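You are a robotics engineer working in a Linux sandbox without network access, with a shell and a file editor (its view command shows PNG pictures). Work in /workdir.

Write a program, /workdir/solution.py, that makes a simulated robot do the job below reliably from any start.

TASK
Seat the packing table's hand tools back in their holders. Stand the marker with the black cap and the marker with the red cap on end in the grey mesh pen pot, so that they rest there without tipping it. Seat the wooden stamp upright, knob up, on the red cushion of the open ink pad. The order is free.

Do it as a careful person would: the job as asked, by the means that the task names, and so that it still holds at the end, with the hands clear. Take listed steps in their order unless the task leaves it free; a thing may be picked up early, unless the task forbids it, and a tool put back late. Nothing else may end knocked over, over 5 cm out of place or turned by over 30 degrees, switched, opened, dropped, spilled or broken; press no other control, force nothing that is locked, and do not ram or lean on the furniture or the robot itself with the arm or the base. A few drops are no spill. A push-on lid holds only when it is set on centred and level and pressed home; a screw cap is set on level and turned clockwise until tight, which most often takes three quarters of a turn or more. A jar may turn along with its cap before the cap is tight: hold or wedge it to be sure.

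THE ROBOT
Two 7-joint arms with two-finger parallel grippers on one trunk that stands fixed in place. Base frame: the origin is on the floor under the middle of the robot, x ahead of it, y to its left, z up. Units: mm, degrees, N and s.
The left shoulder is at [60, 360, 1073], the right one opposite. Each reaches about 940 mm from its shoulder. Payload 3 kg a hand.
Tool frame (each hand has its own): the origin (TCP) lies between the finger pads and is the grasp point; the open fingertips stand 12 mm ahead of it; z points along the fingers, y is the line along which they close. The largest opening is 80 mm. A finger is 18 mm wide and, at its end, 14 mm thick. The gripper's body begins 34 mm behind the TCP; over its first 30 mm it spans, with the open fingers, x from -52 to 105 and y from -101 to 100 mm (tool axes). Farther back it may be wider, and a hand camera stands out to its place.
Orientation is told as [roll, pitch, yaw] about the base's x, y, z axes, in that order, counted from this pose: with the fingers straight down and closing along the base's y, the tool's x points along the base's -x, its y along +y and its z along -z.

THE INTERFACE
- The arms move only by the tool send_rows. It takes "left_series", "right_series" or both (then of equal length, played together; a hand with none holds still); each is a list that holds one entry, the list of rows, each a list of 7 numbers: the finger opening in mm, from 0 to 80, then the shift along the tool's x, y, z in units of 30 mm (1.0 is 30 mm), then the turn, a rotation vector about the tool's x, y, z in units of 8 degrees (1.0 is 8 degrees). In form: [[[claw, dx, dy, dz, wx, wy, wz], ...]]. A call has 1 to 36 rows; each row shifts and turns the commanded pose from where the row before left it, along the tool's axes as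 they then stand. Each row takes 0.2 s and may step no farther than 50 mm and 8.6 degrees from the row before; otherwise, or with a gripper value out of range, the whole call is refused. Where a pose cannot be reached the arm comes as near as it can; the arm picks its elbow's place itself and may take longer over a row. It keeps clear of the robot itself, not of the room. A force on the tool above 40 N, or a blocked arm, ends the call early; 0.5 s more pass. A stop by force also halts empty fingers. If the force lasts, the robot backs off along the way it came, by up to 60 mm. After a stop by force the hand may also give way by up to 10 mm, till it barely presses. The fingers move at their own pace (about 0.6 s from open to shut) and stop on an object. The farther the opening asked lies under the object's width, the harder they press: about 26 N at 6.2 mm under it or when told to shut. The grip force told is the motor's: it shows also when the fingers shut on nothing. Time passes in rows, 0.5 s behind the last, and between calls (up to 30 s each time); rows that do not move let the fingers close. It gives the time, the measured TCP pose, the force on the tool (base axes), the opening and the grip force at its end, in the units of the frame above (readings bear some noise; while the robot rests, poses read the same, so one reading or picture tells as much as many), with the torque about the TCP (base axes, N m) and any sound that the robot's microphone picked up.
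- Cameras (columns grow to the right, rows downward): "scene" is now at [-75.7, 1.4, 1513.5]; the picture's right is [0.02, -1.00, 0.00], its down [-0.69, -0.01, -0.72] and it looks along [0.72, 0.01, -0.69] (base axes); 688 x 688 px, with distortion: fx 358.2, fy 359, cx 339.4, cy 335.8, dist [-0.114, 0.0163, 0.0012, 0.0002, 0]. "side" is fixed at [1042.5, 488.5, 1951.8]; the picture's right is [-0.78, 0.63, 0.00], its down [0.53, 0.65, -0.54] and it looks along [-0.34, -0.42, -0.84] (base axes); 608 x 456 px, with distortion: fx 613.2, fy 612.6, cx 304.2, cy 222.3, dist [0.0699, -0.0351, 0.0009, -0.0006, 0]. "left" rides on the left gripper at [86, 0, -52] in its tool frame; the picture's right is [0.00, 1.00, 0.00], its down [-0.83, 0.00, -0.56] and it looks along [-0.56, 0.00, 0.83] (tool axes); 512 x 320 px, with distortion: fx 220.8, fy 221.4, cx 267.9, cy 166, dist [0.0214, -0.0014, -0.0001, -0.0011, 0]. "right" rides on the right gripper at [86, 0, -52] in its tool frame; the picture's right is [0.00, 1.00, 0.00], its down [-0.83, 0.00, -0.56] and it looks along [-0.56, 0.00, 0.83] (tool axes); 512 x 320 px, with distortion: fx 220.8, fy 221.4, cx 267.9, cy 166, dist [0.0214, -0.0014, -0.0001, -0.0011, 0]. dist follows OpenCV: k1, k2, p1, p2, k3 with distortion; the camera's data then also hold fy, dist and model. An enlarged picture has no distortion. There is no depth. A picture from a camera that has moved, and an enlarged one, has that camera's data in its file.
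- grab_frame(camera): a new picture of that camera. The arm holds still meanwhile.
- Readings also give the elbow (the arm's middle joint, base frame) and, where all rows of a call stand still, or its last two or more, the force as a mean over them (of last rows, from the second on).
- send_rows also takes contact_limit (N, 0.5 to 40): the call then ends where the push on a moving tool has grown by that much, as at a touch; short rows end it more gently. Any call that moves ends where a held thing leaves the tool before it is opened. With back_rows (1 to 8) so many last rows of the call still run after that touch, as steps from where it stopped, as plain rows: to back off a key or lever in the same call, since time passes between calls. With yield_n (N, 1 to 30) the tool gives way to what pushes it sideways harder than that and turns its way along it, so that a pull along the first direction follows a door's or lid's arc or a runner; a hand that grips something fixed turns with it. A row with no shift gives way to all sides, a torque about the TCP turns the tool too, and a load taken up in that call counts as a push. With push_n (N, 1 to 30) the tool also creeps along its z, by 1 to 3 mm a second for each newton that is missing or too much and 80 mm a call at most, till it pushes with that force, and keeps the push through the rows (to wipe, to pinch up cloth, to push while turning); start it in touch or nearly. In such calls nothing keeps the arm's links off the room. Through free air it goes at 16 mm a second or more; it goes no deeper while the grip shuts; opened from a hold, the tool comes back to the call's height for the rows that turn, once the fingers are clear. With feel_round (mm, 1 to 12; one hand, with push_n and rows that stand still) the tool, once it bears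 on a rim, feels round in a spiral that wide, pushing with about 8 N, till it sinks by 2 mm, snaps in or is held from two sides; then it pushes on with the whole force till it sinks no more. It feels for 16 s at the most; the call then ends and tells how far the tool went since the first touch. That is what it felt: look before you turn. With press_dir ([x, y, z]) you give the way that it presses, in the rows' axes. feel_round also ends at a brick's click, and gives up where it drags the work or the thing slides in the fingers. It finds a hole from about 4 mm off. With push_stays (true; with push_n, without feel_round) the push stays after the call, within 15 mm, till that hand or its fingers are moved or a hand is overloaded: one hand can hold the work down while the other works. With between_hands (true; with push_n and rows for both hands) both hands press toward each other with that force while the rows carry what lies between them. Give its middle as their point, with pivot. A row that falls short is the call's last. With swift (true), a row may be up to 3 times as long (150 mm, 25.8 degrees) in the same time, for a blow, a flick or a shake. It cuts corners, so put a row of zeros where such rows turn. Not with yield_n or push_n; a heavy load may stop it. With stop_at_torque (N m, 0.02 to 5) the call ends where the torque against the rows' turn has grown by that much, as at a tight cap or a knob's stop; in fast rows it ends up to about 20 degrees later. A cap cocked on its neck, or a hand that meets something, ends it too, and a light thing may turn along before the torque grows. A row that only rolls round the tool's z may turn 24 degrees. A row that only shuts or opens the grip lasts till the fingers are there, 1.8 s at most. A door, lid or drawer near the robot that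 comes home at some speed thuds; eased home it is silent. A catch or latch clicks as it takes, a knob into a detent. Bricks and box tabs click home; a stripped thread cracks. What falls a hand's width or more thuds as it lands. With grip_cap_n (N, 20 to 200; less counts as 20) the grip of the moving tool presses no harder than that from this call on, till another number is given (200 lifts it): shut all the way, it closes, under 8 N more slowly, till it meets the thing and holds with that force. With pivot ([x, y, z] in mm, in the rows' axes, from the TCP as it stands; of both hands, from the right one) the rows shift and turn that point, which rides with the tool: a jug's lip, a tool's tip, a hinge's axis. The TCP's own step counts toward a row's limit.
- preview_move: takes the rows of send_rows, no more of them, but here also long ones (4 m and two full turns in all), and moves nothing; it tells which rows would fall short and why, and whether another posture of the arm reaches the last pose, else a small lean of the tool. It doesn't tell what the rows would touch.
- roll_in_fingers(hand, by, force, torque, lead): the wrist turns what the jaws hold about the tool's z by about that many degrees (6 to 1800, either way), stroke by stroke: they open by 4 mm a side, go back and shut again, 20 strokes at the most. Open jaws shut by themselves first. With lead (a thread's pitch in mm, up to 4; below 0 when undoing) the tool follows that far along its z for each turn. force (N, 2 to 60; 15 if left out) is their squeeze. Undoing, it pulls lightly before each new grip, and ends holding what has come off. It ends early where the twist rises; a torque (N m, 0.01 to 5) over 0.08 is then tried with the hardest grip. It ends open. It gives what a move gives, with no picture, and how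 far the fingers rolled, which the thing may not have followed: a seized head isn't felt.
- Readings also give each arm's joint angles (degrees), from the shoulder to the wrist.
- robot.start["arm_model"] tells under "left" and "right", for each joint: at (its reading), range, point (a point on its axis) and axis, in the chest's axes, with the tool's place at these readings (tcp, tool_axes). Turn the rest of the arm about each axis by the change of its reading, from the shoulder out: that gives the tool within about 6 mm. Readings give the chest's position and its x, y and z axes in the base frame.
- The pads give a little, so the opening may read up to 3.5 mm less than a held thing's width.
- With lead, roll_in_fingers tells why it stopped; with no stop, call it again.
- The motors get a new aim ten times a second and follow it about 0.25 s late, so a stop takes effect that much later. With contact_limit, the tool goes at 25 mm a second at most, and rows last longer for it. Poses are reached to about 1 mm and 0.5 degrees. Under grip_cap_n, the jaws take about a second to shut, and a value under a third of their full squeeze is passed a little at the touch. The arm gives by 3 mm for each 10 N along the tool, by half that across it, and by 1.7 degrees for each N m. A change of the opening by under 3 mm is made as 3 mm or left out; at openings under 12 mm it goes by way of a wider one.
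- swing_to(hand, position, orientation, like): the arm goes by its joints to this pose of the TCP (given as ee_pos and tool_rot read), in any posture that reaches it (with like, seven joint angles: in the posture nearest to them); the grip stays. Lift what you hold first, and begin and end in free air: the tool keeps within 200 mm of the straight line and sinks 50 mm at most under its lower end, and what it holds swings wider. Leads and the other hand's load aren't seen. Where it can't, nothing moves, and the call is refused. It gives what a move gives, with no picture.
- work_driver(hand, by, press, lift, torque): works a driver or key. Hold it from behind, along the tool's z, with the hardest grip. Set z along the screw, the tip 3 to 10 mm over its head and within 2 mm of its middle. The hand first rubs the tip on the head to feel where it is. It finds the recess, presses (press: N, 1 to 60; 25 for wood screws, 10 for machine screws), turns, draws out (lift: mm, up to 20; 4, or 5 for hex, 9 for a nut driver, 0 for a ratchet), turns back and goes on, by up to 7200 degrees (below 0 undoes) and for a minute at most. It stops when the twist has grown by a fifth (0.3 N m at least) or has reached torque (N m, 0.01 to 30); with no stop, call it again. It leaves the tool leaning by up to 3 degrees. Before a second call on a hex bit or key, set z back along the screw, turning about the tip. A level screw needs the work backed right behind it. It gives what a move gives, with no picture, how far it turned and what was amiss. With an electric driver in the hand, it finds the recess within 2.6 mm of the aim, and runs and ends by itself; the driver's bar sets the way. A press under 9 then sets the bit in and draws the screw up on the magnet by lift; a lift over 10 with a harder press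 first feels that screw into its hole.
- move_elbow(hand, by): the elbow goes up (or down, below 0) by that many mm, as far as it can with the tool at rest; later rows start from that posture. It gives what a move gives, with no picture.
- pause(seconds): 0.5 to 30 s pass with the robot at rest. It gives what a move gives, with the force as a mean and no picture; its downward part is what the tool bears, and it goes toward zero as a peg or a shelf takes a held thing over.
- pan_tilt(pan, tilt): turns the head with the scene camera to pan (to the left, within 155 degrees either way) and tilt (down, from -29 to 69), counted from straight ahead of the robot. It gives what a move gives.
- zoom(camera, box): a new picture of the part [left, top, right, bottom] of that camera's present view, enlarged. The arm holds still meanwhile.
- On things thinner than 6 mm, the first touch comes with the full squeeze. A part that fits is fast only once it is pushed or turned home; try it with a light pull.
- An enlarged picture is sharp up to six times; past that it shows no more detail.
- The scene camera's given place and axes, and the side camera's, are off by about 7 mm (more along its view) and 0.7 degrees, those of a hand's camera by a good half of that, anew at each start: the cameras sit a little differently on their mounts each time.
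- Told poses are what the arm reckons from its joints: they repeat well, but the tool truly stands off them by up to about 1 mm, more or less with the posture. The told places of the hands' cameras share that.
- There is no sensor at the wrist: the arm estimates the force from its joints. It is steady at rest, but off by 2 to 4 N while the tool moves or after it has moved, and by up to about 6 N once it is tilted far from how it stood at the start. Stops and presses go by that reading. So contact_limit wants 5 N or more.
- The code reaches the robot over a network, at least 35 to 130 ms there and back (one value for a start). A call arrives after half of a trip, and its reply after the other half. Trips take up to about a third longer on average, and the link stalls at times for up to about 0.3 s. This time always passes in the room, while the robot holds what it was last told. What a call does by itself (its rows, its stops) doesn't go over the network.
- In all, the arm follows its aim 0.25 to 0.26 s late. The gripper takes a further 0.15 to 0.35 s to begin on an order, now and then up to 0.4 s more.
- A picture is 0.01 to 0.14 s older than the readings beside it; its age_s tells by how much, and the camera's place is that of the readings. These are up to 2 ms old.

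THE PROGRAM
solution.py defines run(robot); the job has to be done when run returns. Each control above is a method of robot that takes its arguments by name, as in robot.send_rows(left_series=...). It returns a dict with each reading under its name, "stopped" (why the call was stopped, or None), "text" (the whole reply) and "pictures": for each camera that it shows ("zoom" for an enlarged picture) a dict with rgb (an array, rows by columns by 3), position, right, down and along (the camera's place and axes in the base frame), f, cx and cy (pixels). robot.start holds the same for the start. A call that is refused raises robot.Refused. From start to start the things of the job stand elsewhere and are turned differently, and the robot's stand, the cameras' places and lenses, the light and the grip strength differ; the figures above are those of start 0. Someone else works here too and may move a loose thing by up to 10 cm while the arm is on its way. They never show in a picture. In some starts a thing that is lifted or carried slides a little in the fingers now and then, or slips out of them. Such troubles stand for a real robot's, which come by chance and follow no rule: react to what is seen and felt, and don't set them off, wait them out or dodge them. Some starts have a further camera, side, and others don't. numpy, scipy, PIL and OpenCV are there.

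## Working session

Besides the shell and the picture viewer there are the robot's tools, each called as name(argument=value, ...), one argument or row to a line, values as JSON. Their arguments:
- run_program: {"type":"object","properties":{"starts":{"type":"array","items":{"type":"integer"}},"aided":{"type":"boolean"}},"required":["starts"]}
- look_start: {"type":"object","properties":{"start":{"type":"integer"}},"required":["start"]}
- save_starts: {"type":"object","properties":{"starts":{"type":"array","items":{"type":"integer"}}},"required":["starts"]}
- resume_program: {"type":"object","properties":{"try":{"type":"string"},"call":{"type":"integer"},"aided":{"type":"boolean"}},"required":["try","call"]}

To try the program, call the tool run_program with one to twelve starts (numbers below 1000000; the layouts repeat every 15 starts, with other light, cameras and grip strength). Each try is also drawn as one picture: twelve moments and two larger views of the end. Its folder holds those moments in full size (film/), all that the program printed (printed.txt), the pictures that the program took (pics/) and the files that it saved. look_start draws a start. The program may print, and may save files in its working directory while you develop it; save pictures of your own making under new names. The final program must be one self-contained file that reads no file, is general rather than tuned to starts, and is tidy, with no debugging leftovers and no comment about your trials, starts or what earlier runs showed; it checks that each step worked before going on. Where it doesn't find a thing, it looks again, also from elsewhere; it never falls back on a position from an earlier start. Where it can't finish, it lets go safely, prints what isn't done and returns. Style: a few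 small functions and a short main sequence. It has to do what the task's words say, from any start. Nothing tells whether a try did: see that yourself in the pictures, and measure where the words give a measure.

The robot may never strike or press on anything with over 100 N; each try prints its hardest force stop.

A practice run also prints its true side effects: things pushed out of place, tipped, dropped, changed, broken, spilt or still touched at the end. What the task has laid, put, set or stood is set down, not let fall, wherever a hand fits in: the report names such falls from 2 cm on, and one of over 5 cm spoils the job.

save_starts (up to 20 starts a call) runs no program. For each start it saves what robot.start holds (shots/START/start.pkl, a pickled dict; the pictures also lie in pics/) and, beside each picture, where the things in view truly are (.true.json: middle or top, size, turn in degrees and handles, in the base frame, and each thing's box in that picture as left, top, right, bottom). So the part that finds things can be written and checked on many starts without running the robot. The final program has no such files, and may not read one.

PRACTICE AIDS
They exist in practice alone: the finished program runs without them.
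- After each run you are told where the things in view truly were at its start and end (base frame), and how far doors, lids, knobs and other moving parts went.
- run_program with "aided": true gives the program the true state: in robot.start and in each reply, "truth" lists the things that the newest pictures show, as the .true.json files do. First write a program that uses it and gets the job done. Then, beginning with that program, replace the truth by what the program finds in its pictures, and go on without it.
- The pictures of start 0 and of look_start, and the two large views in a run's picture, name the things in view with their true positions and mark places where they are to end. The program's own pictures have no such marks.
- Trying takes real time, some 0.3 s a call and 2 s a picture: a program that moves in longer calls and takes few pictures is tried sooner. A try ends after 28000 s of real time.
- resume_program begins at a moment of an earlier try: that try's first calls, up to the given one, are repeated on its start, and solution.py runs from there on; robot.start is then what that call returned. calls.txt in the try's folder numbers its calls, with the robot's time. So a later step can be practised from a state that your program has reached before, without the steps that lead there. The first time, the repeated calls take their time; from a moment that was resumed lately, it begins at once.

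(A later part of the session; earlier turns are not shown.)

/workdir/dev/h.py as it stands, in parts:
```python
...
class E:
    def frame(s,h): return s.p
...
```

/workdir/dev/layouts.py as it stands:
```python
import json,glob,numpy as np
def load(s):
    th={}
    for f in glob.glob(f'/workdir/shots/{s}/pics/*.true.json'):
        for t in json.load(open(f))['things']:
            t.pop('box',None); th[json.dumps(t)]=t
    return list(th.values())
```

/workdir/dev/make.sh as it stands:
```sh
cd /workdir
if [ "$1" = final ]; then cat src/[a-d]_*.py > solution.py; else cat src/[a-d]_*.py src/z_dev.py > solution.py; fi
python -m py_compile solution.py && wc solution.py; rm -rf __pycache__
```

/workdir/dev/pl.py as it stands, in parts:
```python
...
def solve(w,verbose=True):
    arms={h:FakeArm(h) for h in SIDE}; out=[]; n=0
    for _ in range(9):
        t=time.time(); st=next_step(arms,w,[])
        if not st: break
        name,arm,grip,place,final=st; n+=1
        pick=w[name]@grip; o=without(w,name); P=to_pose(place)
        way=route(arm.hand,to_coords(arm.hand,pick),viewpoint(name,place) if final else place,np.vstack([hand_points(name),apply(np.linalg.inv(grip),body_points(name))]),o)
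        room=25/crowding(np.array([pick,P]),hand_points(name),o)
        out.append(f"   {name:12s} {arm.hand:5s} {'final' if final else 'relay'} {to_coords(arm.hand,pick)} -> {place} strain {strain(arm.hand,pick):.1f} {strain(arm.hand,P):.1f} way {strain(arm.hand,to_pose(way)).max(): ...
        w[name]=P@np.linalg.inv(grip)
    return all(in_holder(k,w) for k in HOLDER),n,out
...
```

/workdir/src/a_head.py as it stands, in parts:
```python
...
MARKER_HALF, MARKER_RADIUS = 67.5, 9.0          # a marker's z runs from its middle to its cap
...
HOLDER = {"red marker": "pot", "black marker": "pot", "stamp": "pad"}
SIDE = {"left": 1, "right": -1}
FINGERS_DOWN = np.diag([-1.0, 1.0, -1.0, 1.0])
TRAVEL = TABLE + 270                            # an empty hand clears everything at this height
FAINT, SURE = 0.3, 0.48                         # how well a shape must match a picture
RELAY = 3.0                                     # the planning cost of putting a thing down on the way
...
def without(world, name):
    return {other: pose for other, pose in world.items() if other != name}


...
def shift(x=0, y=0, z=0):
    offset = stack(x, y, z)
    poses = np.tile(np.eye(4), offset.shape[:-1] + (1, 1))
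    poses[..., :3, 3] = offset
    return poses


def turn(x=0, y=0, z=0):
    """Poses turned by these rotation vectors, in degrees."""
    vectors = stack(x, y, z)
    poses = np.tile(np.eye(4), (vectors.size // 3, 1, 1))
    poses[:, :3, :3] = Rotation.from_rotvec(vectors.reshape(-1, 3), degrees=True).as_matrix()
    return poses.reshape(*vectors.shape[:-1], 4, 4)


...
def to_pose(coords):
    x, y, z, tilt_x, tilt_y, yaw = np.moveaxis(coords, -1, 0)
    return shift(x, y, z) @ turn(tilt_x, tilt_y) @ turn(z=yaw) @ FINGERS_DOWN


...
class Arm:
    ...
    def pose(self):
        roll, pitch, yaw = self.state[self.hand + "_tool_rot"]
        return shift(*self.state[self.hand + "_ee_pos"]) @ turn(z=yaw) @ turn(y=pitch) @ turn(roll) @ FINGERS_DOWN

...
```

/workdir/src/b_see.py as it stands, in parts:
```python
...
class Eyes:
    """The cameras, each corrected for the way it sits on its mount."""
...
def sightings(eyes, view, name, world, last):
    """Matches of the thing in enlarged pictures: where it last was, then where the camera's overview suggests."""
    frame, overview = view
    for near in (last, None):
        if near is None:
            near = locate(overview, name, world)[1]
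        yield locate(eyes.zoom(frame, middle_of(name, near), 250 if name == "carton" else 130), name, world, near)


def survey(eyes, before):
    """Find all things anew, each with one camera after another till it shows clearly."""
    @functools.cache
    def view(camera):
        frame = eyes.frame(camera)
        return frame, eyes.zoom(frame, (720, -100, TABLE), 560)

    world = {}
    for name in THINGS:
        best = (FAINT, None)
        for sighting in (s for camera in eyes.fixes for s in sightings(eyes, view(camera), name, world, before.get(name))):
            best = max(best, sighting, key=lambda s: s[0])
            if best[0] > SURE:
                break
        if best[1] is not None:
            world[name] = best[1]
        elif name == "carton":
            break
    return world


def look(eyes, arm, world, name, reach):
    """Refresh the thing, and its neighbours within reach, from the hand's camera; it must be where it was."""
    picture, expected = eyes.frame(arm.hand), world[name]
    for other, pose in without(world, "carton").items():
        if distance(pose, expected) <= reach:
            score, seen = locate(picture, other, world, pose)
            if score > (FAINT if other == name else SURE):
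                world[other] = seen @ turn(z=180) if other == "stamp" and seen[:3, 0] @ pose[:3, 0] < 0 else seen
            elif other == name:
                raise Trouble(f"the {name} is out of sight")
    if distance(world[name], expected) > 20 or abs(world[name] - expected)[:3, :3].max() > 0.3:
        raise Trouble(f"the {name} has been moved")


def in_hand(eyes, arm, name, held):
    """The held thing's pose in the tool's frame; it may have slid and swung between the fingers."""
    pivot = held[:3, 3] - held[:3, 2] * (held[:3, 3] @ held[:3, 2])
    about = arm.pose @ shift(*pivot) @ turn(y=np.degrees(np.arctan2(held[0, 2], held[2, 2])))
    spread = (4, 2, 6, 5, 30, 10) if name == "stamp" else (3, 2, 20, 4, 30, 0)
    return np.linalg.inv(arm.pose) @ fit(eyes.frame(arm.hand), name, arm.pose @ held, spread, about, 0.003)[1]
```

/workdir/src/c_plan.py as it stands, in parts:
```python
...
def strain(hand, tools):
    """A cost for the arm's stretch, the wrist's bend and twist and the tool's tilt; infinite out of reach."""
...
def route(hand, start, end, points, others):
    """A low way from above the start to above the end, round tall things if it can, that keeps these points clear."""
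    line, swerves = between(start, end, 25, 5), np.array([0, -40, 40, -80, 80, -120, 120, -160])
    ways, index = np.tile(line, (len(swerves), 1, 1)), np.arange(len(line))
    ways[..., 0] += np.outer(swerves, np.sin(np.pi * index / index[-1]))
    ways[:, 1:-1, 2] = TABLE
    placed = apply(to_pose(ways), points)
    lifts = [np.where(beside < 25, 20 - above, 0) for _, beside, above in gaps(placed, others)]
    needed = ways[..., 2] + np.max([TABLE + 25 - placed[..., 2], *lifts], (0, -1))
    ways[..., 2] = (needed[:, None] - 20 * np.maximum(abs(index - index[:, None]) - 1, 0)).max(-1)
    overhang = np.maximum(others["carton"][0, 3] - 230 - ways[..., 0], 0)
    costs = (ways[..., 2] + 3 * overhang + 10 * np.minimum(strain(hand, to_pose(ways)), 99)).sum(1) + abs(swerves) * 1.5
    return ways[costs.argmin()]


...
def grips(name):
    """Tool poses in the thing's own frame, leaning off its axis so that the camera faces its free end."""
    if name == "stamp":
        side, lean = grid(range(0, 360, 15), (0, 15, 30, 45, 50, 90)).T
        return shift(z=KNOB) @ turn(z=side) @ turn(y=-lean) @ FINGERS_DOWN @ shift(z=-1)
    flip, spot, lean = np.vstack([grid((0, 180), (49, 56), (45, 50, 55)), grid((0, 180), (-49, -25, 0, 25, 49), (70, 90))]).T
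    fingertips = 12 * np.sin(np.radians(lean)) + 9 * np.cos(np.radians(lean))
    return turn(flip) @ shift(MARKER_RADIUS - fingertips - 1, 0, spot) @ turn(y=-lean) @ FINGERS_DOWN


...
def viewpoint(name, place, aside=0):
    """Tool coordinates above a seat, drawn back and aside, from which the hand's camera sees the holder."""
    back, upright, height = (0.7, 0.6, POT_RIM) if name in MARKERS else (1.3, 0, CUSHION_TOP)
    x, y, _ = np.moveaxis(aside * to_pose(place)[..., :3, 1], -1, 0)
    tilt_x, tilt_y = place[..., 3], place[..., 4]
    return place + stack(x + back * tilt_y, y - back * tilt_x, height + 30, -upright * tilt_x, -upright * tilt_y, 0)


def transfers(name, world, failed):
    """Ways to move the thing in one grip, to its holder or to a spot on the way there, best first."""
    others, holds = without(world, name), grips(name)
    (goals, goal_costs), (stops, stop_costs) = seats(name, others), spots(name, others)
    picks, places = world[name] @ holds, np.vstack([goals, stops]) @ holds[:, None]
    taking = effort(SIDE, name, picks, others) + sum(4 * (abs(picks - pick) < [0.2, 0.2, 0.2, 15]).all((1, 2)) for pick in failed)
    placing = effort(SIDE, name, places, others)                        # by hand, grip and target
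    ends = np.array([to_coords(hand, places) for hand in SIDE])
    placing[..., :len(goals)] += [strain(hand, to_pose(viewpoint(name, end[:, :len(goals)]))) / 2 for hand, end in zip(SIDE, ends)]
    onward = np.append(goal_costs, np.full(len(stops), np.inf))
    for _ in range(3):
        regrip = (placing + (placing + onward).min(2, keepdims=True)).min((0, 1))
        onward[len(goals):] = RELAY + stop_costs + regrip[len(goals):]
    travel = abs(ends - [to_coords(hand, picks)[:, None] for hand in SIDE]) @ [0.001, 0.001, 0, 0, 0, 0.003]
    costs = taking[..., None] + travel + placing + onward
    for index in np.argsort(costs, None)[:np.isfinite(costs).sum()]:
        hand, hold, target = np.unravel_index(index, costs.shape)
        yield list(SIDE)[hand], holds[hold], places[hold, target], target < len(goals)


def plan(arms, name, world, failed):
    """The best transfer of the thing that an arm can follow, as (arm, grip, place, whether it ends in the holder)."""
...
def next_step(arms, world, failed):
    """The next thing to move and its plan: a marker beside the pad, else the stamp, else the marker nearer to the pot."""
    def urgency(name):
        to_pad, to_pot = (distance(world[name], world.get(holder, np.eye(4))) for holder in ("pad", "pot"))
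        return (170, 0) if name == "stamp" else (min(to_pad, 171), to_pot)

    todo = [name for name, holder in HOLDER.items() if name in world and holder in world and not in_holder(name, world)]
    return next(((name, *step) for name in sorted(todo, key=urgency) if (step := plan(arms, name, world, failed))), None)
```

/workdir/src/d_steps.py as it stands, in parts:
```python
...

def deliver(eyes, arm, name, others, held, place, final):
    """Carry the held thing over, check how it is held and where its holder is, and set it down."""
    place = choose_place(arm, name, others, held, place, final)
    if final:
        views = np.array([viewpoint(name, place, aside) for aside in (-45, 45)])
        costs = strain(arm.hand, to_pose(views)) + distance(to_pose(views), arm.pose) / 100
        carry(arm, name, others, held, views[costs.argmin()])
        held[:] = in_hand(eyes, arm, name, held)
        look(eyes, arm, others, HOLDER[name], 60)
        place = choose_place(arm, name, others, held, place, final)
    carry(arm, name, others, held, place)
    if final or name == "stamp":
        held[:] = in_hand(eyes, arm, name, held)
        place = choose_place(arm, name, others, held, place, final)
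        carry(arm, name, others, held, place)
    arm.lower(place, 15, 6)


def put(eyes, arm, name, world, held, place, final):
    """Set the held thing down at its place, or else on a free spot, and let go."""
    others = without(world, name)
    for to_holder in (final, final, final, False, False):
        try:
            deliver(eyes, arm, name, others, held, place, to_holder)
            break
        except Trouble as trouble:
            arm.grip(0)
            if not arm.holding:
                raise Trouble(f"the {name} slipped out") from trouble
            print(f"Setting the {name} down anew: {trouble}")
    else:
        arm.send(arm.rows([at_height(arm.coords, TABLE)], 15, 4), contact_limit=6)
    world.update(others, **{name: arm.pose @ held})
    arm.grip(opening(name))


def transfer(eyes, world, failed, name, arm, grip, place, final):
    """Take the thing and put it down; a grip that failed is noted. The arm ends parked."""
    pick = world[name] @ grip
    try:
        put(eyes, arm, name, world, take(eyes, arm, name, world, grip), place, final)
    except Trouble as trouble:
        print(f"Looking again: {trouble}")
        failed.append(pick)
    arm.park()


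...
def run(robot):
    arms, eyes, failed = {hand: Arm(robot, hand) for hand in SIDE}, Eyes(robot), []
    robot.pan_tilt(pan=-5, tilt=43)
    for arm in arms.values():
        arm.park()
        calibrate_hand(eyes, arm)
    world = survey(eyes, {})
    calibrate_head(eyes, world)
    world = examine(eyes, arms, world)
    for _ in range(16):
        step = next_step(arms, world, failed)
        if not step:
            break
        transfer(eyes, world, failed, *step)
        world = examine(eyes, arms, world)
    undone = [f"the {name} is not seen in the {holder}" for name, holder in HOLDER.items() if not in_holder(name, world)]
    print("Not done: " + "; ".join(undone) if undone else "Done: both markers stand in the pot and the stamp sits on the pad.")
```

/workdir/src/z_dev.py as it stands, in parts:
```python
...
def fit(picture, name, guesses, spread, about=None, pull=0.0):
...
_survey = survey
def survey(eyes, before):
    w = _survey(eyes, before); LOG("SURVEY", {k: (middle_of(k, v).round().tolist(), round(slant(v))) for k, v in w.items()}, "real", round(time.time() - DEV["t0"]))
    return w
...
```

```bash
cd /workdir && cp -r src dev/old/src_009 && python - <<'EOF'
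import re
def sub(f,a,b,n=1):
    s=open(f).read(); assert s.count(a)>=1,(f,a); s=s.replace(a,b) if n==0 else s.replace(a,b,n); open(f,'w').write(s)
A,B,C,D,Z=[f'src/{n}.py' for n in 'a_head b_see c_plan d_steps z_dev'.split()]
sub(A,'FAINT, SURE = 0.3, 0.48 ','FAINT, SURE = 0.3, 0.43 ')
sub(B,'''    spread = (4, 2, 6, 5, 30, 10) if name == "stamp" else (3, 2, 20, 4, 30, 0)
    return np.linalg.inv(arm.pose) @ fit(eyes.frame(arm.hand), name, arm.pose @ held, spread, about, 0.003)[1]''',
'''    spread = (4, 2, 6, 5, 30, 10) if name == "stamp" else (3, 2, 20, 4, 45, 0)
    picture = eyes.frame(arm.hand)
    picture["log"][:5] = picture["log"][5]          # the camera's housing shows in the top rows
    return np.linalg.inv(arm.pose) @ fit(picture, name, arm.pose @ held, spread, about, 0.003)[1]''')
sub(B,'if other == "stamp" and seen[:3, 0] @ pose[:3, 0] < 0 else seen','if other in ("stamp", "pad") and seen[:3, 0] @ pose[:3, 0] < 0 else seen')
sub(B,'def survey(eyes, before):','def survey(eyes, before, cameras=("scene", *SIDE)):')
sub(B,'for camera in eyes.fixes for s in','for camera in cameras for s in')
sub(B,'250 if name == "carton"','300 if name == "carton"')
sub(C,'lifts = [np.where(beside < 25, 20 - above, 0)','lifts = [np.where(beside < np.minimum(2 + 8 * index, 25)[:, None], 20 - above, 0)')
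sub(C,'''    """Tool poses in the thing's own frame, leaning off its axis so that the camera faces its free end."""''',
'''    """Tool poses in the thing's own frame, with the camera facing its free end, and a cost for a poor hold or view of it."""''')
sub(C,'''@ FINGERS_DOWN @ shift(z=-1)
''','''@ FINGERS_DOWN @ shift(z=-1), 0 * lean
''')
sub(C,'''    return turn(flip) @ shift(MARKER_RADIUS - fingertips - 1, 0, spot) @ turn(y=-lean) @ FINGERS_DOWN
''','''    poses = turn(flip) @ shift(MARKER_RADIUS - fingertips - 1, 0, spot) @ turn(y=-lean) @ FINGERS_DOWN
    return poses, 1.5 * (spot > 50) + np.where(flip, 0.7, 2.5) * ((lean - 45) / 10) ** 2
''')
sub(C,'others, holds = without(world, name), grips(name)','others, (holds, hold_costs) = without(world, name), grips(name)')
sub(C,'''    placing[..., :len(goals)] += [strain(hand, to_pose(viewpoint(name, end[:, :len(goals)]))) / 2 for hand, end in zip(SIDE, ends)]
''','''    viewing = [strain(hand, to_pose(viewpoint(name, end[:, :len(goals)]))) / 2 for hand, end in zip(SIDE, ends)]
    placing[..., :len(goals)] += viewing + hold_costs[:, None]
''')
sub(C,'''        return (170, 0) if name == "stamp" else (min(to_pad, 171), to_pot)
''','''        return (len(failed[name]) // 3, *((170, 0) if name == "stamp" else (min(to_pad, 171), to_pot)))
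''')
sub(C,'plan(arms, name, world, failed))), None)','plan(arms, name, world, failed[name]))), None)')
sub(D,'def deliver(eyes, arm, name, others, held, place, final):','def deliver(eyes, arm, name, others, held, place, final, attempt):')
sub(D,'for aside in (-45, 45)]','for aside in (-70, 70)]')
sub(D,'views[costs.argmin()])','views[costs.argsort()[min(attempt, 1)]])')
sub(D,'''    for to_holder in (final, final, final, False, False):
        try:
            deliver(eyes, arm, name, others, held, place, to_holder)''','''    for attempt in range(5):
        try:
            deliver(eyes, arm, name, others, held, place, final and attempt < 3, attempt)''')
sub(D,'failed.append(pick)','failed[name].append(pick)')
sub(D,'Eyes(robot), []','Eyes(robot), {name: [] for name in HOLDER}')
sub(D,'world = survey(eyes, {})','world = survey(eyes, {}, ["scene"])')
sub(Z,'''def survey(eyes, before):
    w = _survey(eyes, before);''','''def survey(eyes, *a):
    w = _survey(eyes, *a);''')
sub('dev/pl.py','next_step(arms,w,[])','next_step(arms,w,{k:[] for k in HOLDER})')
EOF
cd dev && time python pl.py 'range(15)'
```

```text
layout 0 True 3
   stamp        right final [ 783. -481.  825.   -6.  -29.  -12.] -> [674. 253. 839.  20. -22.  43.] strain 0.1 1.5 way 0.1 room [52. 51.] z 100/123 t=0.7
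   black marker right final [ 639. -111.  776.   43.   12.  -75.] -> [739.  59. 880. -12. -43. -15.] strain 1.7 0.5 way 1.7 room [36. 15.] z 122/248 t=0.6
   red marker   right final [ 690. -230.  776.  -12.  -43.  165.] -> [707.  55. 880.  12. -43.  15.] strain 1.1 0.5 way 1.0 room [60. 15.] z 110/248 t=0.7
layout 1 True 3
   black marker left  final [ 706.  169.  776.    9.  -44. -169.] -> [863.  58. 880. -23. -39. -30.] strain 0.5 0.5 way 1.1 room [20. 15.] z 113/248 t=0.9
   stamp        right final [ 837. -307.  825.   19.  -41.   25.] -> [693. 279. 839.  28. -35.  39.] strain 0.5 2.4 way 1.5 room [38. 47.] z 96/123 t=2.2
   red marker   left  final [ 674. -129.  776.  -20.  -40. -207.] -> [830.  57. 880. -12. -43. -15.] strain 0.8 0.5 way 0.6 room [60. 15.] z 109/248 t=1.0
layout 2 True 3
   stamp        right final [ 648. -441.  825.  -30.  -33.  -42.] -> [687. 280. 839.  20. -40.  27.] strain 0.5 2.4 way 0.5 room [60. 46.] z 101/123 t=1.2
   black marker right final [618. 115. 776. -32. -24. 126.] -> [793.  50. 880.  25. -43.  30.] strain 1.1 0.8 way 0.9 room [30. 16.] z 114/248 t=0.6
   red marker   right final [ 666. -234.  776.  -25.  -37.  146.] -> [760.  51. 880.  12. -43.  15.] strain 0.5 0.5 way 0.5 room [60. 15.] z 110/248 t=0.7
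layout 3 True 4
   black marker left  relay [701.  93. 775.  -6.  19.  18.] -> [ 606. -160.  775.   -0.  -20. -180.] strain 0.4 0.0 way 1.2 room [13. 19.] z 138/160 t=1.1
   stamp        right final [ 802. -442.  825.   15.  -26.   30.] -> [675. 225. 839.   4. -30.   7.] strain 0.1 1.4 way 0.1 room [20. 60.] z 134/181 t=1.6
   black marker left  final [ 606. -160.  776.    0.  -45. -180.] -> [ 686.  -12.  880.  -39.   23. -120.] strain 0.5 0.5 way 1.2 room [31. 15.] z 141/248 t=0.8
   red marker   right final [ 608. -342.  776.   45.   -6.  -98.] -> [644. -16. 880. -12. -43. -15.] strain 1.8 0.5 way 1.8 room [60. 15.] z 156/248 t=0.9
layout 4 True 4
   stamp        left  final [ 573. -353.  825.  -25.  -17.  -56.] -> [707. 267. 839. -30.  -5. -80.] strain 2.0 0.1 way 1.9 room [60. 58.] z 96/123 t=1.3
   red marker   left  final [ 553. -158.  776.    1.  -40. -178.] -> [ 749. -169.  880.  -35.  -35.  -45.] strain 0.3 1.0 way 1.2 room [60. 16.] z 115/248 t=0.7
   black marker right relay [571.  59. 773.  -0.   0.  71.] -> [628.  40. 773.   0.   0.   0.] strain 0.0 0.0 way 0.0 room [60. 60.] z 39/39 t=0.7
   black marker right final [628.  40. 776.  -0. -45. 180.] -> [ 733. -207.  880.   32.  -32.   45.] strain 0.5 0.5 way 0.5 room [60. 15.] z 110/248 t=0.7
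layout 5 True 4
   black marker right final [678. 155. 776.  -7. -44. 171.] -> [ 686. -294.  880.   32.   32.  135.] strain 0.5 0.5 way 0.5 room [17. 15.] z 123/248 t=1.0
   stamp        right final [ 595. -446.  825.   29.    9.  107.] -> [619. 246. 839.  27. -13.  65.] strain 0.1 0.1 way 0.1 room [60. 60.] z 130/181 t=3.5
   red marker   right relay [ 740. -392.  773.    0.    0.   -4.] -> [719. -64. 773.   0.   0. -30.] strain 0.0 0.0 way 0.0 room [ 7. 60.] z 108/174 t=1.0
   red marker   right final [635. -16. 776. -23. -39. 150.] -> [ 645. -278.  880.  -23.  -39.  -30.] strain 0.5 0.5 way 0.5 room [60. 14.] z 109/248 t=0.8
layout 6 True 3
   stamp        right final [ 765. -525.  825.   11.  -28.   21.] -> [654. 219. 839.  24. -18.  52.] strain 0.1 0.1 way 0.1 room [60. 60.] z 95/123 t=0.6
   red marker   right final [ 645. -102.  776.   14.  -32.  203.] -> [ 791. -248.  880.   39.  -39.   45.] strain 3.5 1.1 way 3.0 room [59. 16.] z 107/248 t=0.7
   black marker right final [707.  -7. 776.  26. -30. 221.] -> [ 761. -225.  880.  -13.  -48.  -15.] strain 2.3 0.8 way 1.9 room [59. 15.] z 108/248 t=0.7
layout 7 True 3
   stamp        right final [ 648. -384.  825.   16.  -25.   33.] -> [661. 279. 839.  20. -22.  42.] strain 0.1 1.9 way 0.1 room [60. 60.] z 95/123 t=1.0
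   red marker   left  final [ 608. -208.  776.   20.  -35. -150.] -> [ 796. -129.  880.  -25.  -43.  -30.] strain 1.7 1.6 way 1.7 room [60. 16.] z 120/248 t=0.7
   black marker right final [718.  19. 776.  18. -36. 206.] -> [ 781. -165.  880.   35.  -35.   45.] strain 1.2 0.8 way 1.0 room [31. 15.] z 108/248 t=0.9
layout 8 True 5
   stamp        right relay [ 808. -443.  825.   -2.  -30.   -4.] -> [691.  80. 825.  -8. -29. -15.] strain 0.1 0.1 way 0.1 room [29. 58.] z 96/102 t=0.8
   stamp        left  final [691.  80. 825. -13.  -7. -60.] -> [ 736.  255.  839.  -12.    9. -125.] strain 0.0 0.0 way 0.0 room [52. 60.] z 99/123 t=0.8
   black marker left  relay [607. 120. 773.   0.   0. -82.] -> [642.  80. 773.   0.   0.   0.] strain 0.0 0.0 way 0.0 room [60. 56.] z 39/39 t=0.5
   black marker right final [642.  80. 776.  -0. -45. 180.] -> [786. -37. 880.  39. -23.  60.] strain 0.5 0.5 way 0.9 room [60. 15.] z 170/248 t=0.6
   red marker   right final [ 595. -150.  776.  -16.  -42.  159.] -> [750. -33. 880.  12. -43.  15.] strain 0.5 0.5 way 0.5 room [60. 15.] z 110/248 t=0.7
layout 9 True 4
   stamp        right final [ 765. -482.  825.   16.  -25.   33.] -> [687. 236. 839.  21. -21.  45.] strain 0.1 1.4 way 0.1 room [60. 47.] z 122/181 t=1.3
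   black marker right relay [ 682. -121.  773.   -0.   -0.  115.] -> [ 716. -160.  773.    0.   -0.  180.] strain 0.0 0.0 way 0.0 room [60. 39.] z 39/39 t=0.8
   black marker left  final [ 642. -160.  776.   -0.  -45. -180.] -> [ 648.   47.  880.  -32.   32. -135.] strain 0.5 0.5 way 0.8 room [42. 15.] z 133/248 t=0.8
   red marker   right final [ 661. -261.  776.  -39.  -22.  119.] -> [604.  42. 880.  -0. -45.   0.] strain 0.5 0.5 way 0.5 room [41. 15.] z 125/248 t=0.8
layout 10 True 4
   black marker right final [706.  80. 776. -15. -43. 161.] -> [799. -42. 880.  39. -23.  60.] strain 0.5 0.5 way 0.5 room [27. 15.] z 150/248 t=0.7
   stamp        left  final [ 619. -253.  825.  -25.  -17.  -56.] -> [703. 225. 839.  13. -27.  26.] strain 0.1 0.1 way 0.1 room [60. 60.] z 94/123 t=1.8
   red marker   right relay [ 735. -294.  773.   -0.    0.   89.] -> [ 705. -228.  773.   -0.   -0.  150.] strain 0.0 0.0 way 0.0 room [21. 56.] z 39/39 t=0.9
   red marker   right final [ 685. -216.  776.  -23.  -39.  150.] -> [763. -38. 880.  12. -43.  15.] strain 0.5 0.5 way 0.5 room [56. 15.] z 111/248 t=1.0
layout 11 True 4
   stamp        right final [ 760. -424.  825.   -9.  -29.  -17.] -> [665. 278. 839.  21. -22.  44.] strain 0.1 1.9 way 0.2 room [60. 60.] z 125/180 t=1.0
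   black marker right final [617.  55. 776. -17. -42. 158.] -> [701. -81. 880.  39.  22. 120.] strain 0.5 0.5 way 0.5 room [27. 15.] z 149/248 t=0.7
   red marker   right relay [ 700. -260.  773.   -0.   -0.  105.] -> [ 606. -240.  773.    0.   -0.  180.] strain 0.0 0.0 way 0.0 room [53. 31.] z 41/48 t=0.8
   red marker   left  final [ 606. -240.  776.   -0.  -45. -180.] -> [659. -73. 880. -12. -43. -15.] strain 0.6 0.5 way 0.5 room [59. 15.] z 176/263 t=0.8
layout 12 True 4
   black marker left  final [ 617.  121.  776.   31.  -32. -136.] -> [798.  16. 880. -39. -23. -60.] strain 0.5 0.5 way 0.5 room [60. 15.] z 121/248 t=1.0
   stamp        right relay [ 704. -342.  825.    0.   -0.   45.] -> [ 691. -120.  825.    0.   -0.   60.] strain 0.0 0.0 way 0.0 room [60. 60.] z 98/102 t=2.2
   stamp        left  final [ 690. -120.  825.   -0.  -30.   -0.] -> [728. 282. 839.  27. -14.  63.] strain 0.1 0.1 way 0.1 room [51. 60.] z 95/123 t=2.5
   red marker   left  final [ 613. -215.  776.   -2.  -45. -182.] -> [762.  12. 880. -12. -43. -15.] strain 0.5 0.5 way 0.5 room [60. 15.] z 109/248 t=1.1
layout 13 True 3
   stamp        right final [ 792. -438.  825.    9.  -44.   12.] -> [766. 196. 839.  24. -38.  32.] strain 0.6 2.4 way 2.2 room [45. 37.] z 136/181 t=1.2
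   black marker left  final [ 651.   -6.  776.   37.  -26. -125.] -> [806.  -2. 880. -23. -39. -30.] strain 0.5 0.5 way 0.5 room [48. 15.] z 117/248 t=0.7
   red marker   left  final [ 641. -264.  776.   -1.  -45. -181.] -> [773.  -3. 880. -12. -43. -15.] strain 2.1 0.5 way 1.9 room [60. 15.] z 109/248 t=0.7
layout 14 True 5
   stamp        right relay [ 715. -445.  825.   -0.  -15.   -1.] -> [741. -40. 825.  -4. -14. -15.] strain 0.0 0.0 way 0.0 room [60. 60.] z 94/102 t=1.3
   stamp        left  final [741. -40. 825. -11. -11. -45.] -> [ 747.  260.  839.  -11.   10. -130.] strain 0.0 0.0 way 0.0 room [60. 60.] z 101/123 t=1.3
   red marker   right relay [ 702. -348.  773.    0.   -0.   28.] -> [ 699. -175.  773.    0.   -0.  -30.] strain 0.0 0.0 way 0.0 room [60. 45.] z 39/39 t=0.6
   red marker   right final [ 699. -175.  776.  -23.  -39.  150.] -> [ 864. -146.  880.   12.  -43.   15.] strain 0.5 0.5 way 0.5 room [60. 15.] z 114/248 t=0.6
   black marker right final [745.  52. 776.  14. -43. 198.] -> [ 832. -146.  880.   12.  -43.   15.] strain 0.5 0.5 way 0.5 room [60. 15.] z 109/248 t=0.7
real	0m28.871s
user	0m54.835s
sys	0m1.205s
```

```bash
cd /workdir && sh dev/make.sh
```

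```text
  887  5689 44326 solution.py
```

run_program(
  starts=[1,2,4,5,6,7],
  aided=true,
)

```text
start 1: the program ran to its end; ended at 211 s after 141 calls; force stops 0; side effects: none; picture: runs/010_start1/film.png
truly, at the start (base frame, mm): marker pen middle [754.0, 178.0, 769.0], turned -169.0 degrees; pen pot top [853.0, 55.0, 764.0], turned -2.0 degrees; marker pen middle [718.0, -151.0, 769.0], turned 153.0 degrees; inspection stamp middle [838.0, -307.0, 798.0], turned -95.0 degrees; ink pad top [694.0, 279.0, 774.0], turned -81.0 degrees; ink pad middle [730.0, 285.0, 768.0], turned -81.0 degrees; pen pot middle [853.0, 55.0, 809.0], turned -2.0 degrees
truly, at the end (base frame, mm): marker pen middle [868.0, 54.0, 831.0], turned -26.0 degrees; pen pot top [853.0, 55.0, 764.0], turned -2.0 degrees; marker pen middle [840.0, 45.0, 831.0], turned 34.0 degrees; inspection stamp middle [692.0, 276.0, 812.0], turned -80.0 degrees; ink pad top [694.0, 279.0, 774.0], turned -81.0 degrees
truly, parts that move: top drawer slides from 0 (shut) to 315 (open) mm: 0 at the start, 0 to 0 on the way, 0 at the end; second drawer slides from 0 (shut) to 315 (open) mm: 0 at the start, 0 to 0 on the way, 0 at the end
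STEP black marker left final [ 708.  165.  776.    8.  -44. -170.] [862.  60. 880. -22. -39. -30.]
STEP stamp right final [ 829. -314.  825.   18.  -41.   23.] [695. 276. 839.  28. -35.  38.]
STEP red marker left final [ 669. -134.  776.  -21.  -40. -208.] [832.  50. 880. -12. -43. -15.]
Looking again: the red marker has been moved
STEP red marker right final [ 757. -168.  776.  -22.  -39.  151.] [835.  37. 880.  22. -39.  30.]
Done: both markers stand in the pot and the stamp sits on the pad.

start 2: the program ran to its end; ended at 199 s after 139 calls; force stops 0; side effects: none; picture: runs/010_start2/film.png
truly, at the start (base frame, mm): marker pen middle [647.0, 75.0, 769.0], turned -54.0 degrees; pen pot top [783.0, 53.0, 764.0], turned 173.0 degrees; marker pen middle [707.0, -261.0, 769.0], turned 146.0 degrees; inspection stamp middle [649.0, -441.0, 798.0], turned 33.0 degrees; ink pad top [688.0, 280.0, 774.0], turned 96.0 degrees; ink pad middle [652.0, 276.0, 768.0], turned 96.0 degrees; pen pot middle [783.0, 53.0, 809.0], turned 173.0 degrees; blue and white tea cup middle [958.0, 98.0, 794.0], turned -52.0 degrees; blue and white tea cup middle [966.0, 192.0, 794.0], turned 51.0 degrees; blue and white tea cup middle [956.0, 1.0, 794.0], turned 3.0 degrees; blue and white tea cup middle [968.0, 293.0, 794.0], turned 25.0 degrees; gold label sticker middle [895.0, 415.0, 760.0], turned -90.0 degrees
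truly, at the end (base frame, mm): marker pen middle [826.0, 162.0, 781.0], turned -147.0 degrees; pen pot top [783.0, 53.0, 764.0], turned 173.0 degrees; marker pen middle [802.0, 51.0, 831.0], turned 34.0 degrees; inspection stamp middle [688.0, 278.0, 812.0], turned 101.0 degrees; ink pad top [688.0, 280.0, 774.0], turned 96.0 degrees
truly, parts that move: top drawer slides from 0 (shut) to 315 (open) mm: 0 at the start, 0 to 0 on the way, 0 at the end; second drawer slides from 0 (shut) to 315 (open) mm: 0 at the start, 0 to 0 on the way, 0 at the end
STEP stamp right final [ 652. -440.  825.  -29.  -34.  -41.] [687. 275. 839.  16. -42.  21.]
STEP black marker right final [619. 112. 776. -32. -24. 127.] [795.  48. 880.  25. -43.  30.]
Looking again: the black marker slipped out
STEP red marker right final [ 669. -236.  776.  -25.  -37.  146.] [795.  48. 880.  22. -39.  30.]
Looking again: the red marker slipped out
STEP red marker right final [ 715. -164.  776.  -33.  -22.  124.] [795.  48. 880.  25. -43.  30.]
Not done: the black marker is not seen in the pot

start 4: the program ran to its end; ended at 308 s after 235 calls; force stops 0; side effects: none; picture: runs/010_start4/film.png
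truly, at the start (base frame, mm): marker pen middle [587.0, 105.0, 769.0], turned -109.0 degrees; pen pot top [746.0, -188.0, 764.0], turned 160.0 degrees; marker pen middle [602.0, -156.0, 769.0], turned 2.0 degrees; inspection stamp middle [573.0, -353.0, 798.0], turned -71.0 degrees; ink pad top [707.0, 267.0, 774.0], turned 85.0 degrees; pen pot middle [746.0, -188.0, 809.0], turned 160.0 degrees; ink pad middle [671.0, 270.0, 768.0], turned 85.0 degrees; blue and white tea cup middle [916.0, 143.0, 794.0], turned 51.0 degrees; blue and white tea cup middle [918.0, 243.0, 794.0], turned 25.0 degrees; gold label sticker middle [845.0, 365.0, 760.0], turned -90.0 degrees; blue and white tea cup middle [908.0, 48.0, 794.0], turned -52.0 degrees; shipping box middle [925.0, -330.0, 825.0], turned -90.0 degrees; gold label sticker middle [845.0, 405.0, 760.0], turned -90.0 degrees
truly, at the end (base frame, mm): marker pen middle [733.0, -199.0, 831.0], turned -6.0 degrees; pen pot top [746.0, -188.0, 764.0], turned 160.0 degrees; marker pen middle [756.0, -170.0, 831.0], turned -52.0 degrees; inspection stamp middle [707.0, 267.0, 812.0], turned -98.0 degrees; ink pad top [707.0, 267.0, 774.0], turned 85.0 degrees
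truly, parts that move: top drawer slides from 0 (shut) to 315 (open) mm: 0 at the start, 0 to 0 on the way, 0 at the end; check scale tare button slides from 0 (shut) to 2 (open) mm: -0 at the start, -0 to -0 on the way, -0 at the end
STEP stamp left final [ 572. -351.  825.  -25.  -17.  -56.] [710. 265. 839. -30.  -5. -80.]
STEP red marker left final [ 555. -157.  776.    2.  -40. -178.] [ 753. -170.  880.  -35.  -35.  -45.]
STEP black marker left relay [ 574.   57.  773.    0.   -0. -110.] [ 630.   40.  773.    0.   -0. -180.]
Looking again: the black marker has been moved
STEP black marker right relay [574.  57. 773.  -0.   0.  70.] [630.  40. 773.   0.   0.   0.]
STEP black marker right final [635.  38. 776.   0. -45. 180.] [ 737. -208.  880.   32.  -32.   45.]
Looking again: the black marker has been moved
STEP black marker right final [697.  91. 776.  10. -44. 193.] [ 737. -208.  880.   32.  -32.   45.]
Done: both markers stand in the pot and the stamp sits on the pad.

start 5: the program ran to its end; ended at 215 s after 144 calls; force stops 0; side effects: none; picture: runs/010_start5/film.png
truly, at the start (base frame, mm): marker pen middle [726.0, 147.0, 769.0], turned 171.0 degrees; pen pot top [665.0, -289.0, 764.0], turned 96.0 degrees; marker pen middle [691.0, -389.0, 769.0], turned 176.0 degrees; inspection stamp middle [595.0, -446.0, 798.0], turned 17.0 degrees; ink pad top [619.0, 246.0, 774.0], turned -25.0 degrees; pen pot middle [665.0, -289.0, 809.0], turned 96.0 degrees; ink pad middle [634.0, 279.0, 768.0], turned -25.0 degrees; blue and white tea cup middle [916.0, 143.0, 794.0], turned 51.0 degrees; blue and white tea cup middle [908.0, 48.0, 794.0], turned -52.0 degrees; blue and white tea cup middle [918.0, 243.0, 794.0], turned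 25.0 degrees; blue and white tea cup middle [906.0, -49.0, 794.0], turned 3.0 degrees
truly, at the end (base frame, mm): marker pen middle [676.0, -287.0, 826.0], turned 88.0 degrees; pen pot top [665.0, -292.0, 764.0], turned 96.0 degrees; marker pen middle [658.0, -308.0, 831.0], turned 49.0 degrees; inspection stamp middle [620.0, 244.0, 812.0], turned -27.0 degrees; ink pad top [619.0, 246.0, 774.0], turned -25.0 degrees; pen pot middle [665.0, -292.0, 809.0], turned 96.0 degrees
truly, parts that move: top drawer slides from 0 (shut) to 315 (open) mm: 0 at the start, 0 to 0 on the way, 0 at the end; check scale tare button slides from 0 (shut) to 2 (open) mm: -0 at the start, -0 to -0 on the way, -0 at the end; second drawer slides from 0 (shut) to 315 (open) mm: 0 at the start, 0 to 0 on the way, 0 at the end
STEP black marker right final [681. 152. 776.  -8. -44. 170.] [ 688. -295.  880.   32.   32.  135.]
STEP stamp right final [ 593. -446.  825.   29.    9.  107.] [621. 244. 839.  27. -13.  64.]
STEP red marker right relay [ 739. -394.  773.    0.    0.   -4.] [728. -40. 773.   0.   0.   0.]
STEP red marker right final [631. -41. 775.  -1. -45. 179.] [ 645. -299.  880.   32.  -32.   45.]
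Done: both markers stand in the pot and the stamp sits on the pad.

start 6: the program ran to its end; ended at 237 s after 171 calls; force stops 0; side effects: none; picture: runs/010_start6/film.png
truly, at the start (base frame, mm): marker pen middle [744.0, 25.0, 769.0], turned 41.0 degrees; pen pot top [782.0, -235.0, 764.0], turned 20.0 degrees; marker pen middle [690.0, -83.0, 769.0], turned 23.0 degrees; inspection stamp middle [765.0, -525.0, 798.0], turned -159.0 degrees; ink pad top [654.0, 219.0, 774.0], turned -128.0 degrees; ink pad middle [682.0, 197.0, 768.0], turned -128.0 degrees; pen pot middle [782.0, -235.0, 809.0], turned 20.0 degrees
truly, at the end (base frame, mm): marker pen middle [766.0, -233.0, 831.0], turned -20.0 degrees; pen pot top [782.0, -235.0, 764.0], turned 20.0 degrees; marker pen middle [796.0, -236.0, 831.0], turned 39.0 degrees; inspection stamp middle [654.0, 218.0, 812.0], turned -126.0 degrees; ink pad top [654.0, 220.0, 774.0], turned -128.0 degrees
truly, parts that move: top drawer slides from 0 (shut) to 315 (open) mm: 0 at the start, 0 to 0 on the way, 0 at the end; check scale tare button slides from 0 (shut) to 2 (open) mm: -0 at the start, -0 to -0 on the way, -0 at the end
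STEP stamp right final [ 760. -526.  825.   12.  -28.   23.] [651. 218. 839.  24. -18.  52.]
STEP red marker left relay [ 643. -102.  775.    7.  -19. -158.] [ 613.  -95.  775.  -10.  -17. -210.]
STEP red marker right final [615. -98. 775. -23. -39. 150.] [ 793. -242.  880.   32.  -32.   45.]
STEP black marker right final [706.  -8. 776.  26. -30. 221.] [ 761. -227.  880.  -13.  -48.  -15.]
Done: both markers stand in the pot and the stamp sits on the pad.

start 7: the program ran to its end; ended at 446 s after 310 calls; force stops 0; side effects: none; picture: runs/010_start7/film.png
truly, at the start (base frame, mm): marker pen middle [762.0, 40.0, 769.0], turned -154.0 degrees; pen pot top [794.0, -146.0, 764.0], turned -175.0 degrees; marker pen middle [650.0, -184.0, 769.0], turned 30.0 degrees; inspection stamp middle [648.0, -384.0, 798.0], turned -132.0 degrees; ink pad top [661.0, 279.0, 774.0], turned -123.0 degrees; ink pad middle [691.0, 259.0, 768.0], turned -123.0 degrees; pen pot middle [794.0, -146.0, 809.0], turned -175.0 degrees
truly, at the end (base frame, mm): marker pen middle [810.0, -147.0, 831.0], turned 4.0 degrees; pen pot top [794.0, -146.0, 764.0], turned -175.0 degrees; marker pen middle [783.0, -137.0, 831.0], turned -3.0 degrees; inspection stamp middle [660.0, 280.0, 812.0], turned -123.0 degrees; ink pad top [661.0, 279.0, 774.0], turned -123.0 degrees
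truly, parts that move: top drawer slides from 0 (shut) to 315 (open) mm: 0 at the start, 0 to 0 on the way, 0 at the end; second drawer slides from 0 (shut) to 315 (open) mm: 0 at the start, 0 to 0 on the way, 0 at the end; check scale tare button slides from 0 (shut) to 2 (open) mm: -0 at the start, -0 to -0 on the way, -0 at the end
STEP stamp right final [ 645. -384.  825.   16.  -25.   32.] [660. 280. 839.  20. -23.  41.]
Looking again: the stamp slipped out
STEP stamp left final [ 607. -181.  776.  -43.  -17. -248.] [660. 281. 839. -29. -35. -40.]
Looking again: the left hand was stopped on its way down
STEP stamp right relay [ 603. -167.  776.   -1.   -0.  110.] [596. -40. 776.   0.  -1. 180.]
Looking again: the fingers missed the stamp
STEP red marker right relay [ 667. -165.  775.  -10.   17.   30.] [639. -28. 775. -10. -17. 150.]
Looking again: the red marker slipped out
STEP red marker right relay [ 670. -155.  773.    0.   -0.   32.] [682. -53. 773.   0.  -0. -30.]
STEP red marker right final [619. -13. 775. -23. -39. 150.] [ 807. -149.  880.   22.  -39.   30.]
Looking again: the red marker has been moved
STEP red marker right final [689. -34. 776. -20. -35. 150.] [ 806. -146.  880.   -0.  -50.    0.]
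Looking again: the red marker slipped out
STEP black marker right final [719.  19. 776.  17. -36. 205.] [ 807. -146.  880.    0.  -50.    0.]
STEP stamp left final [ 622. -230.  825.   -6.  -29.  -12.] [660. 280. 839.   6. -29.  11.]
STEP red marker left final [703. -37. 776. -37.  14.  69.] [ 776. -136.  880.  -13.  -48.  -15.]
Done: both markers stand in the pot and the stamp sits on the pad.
```

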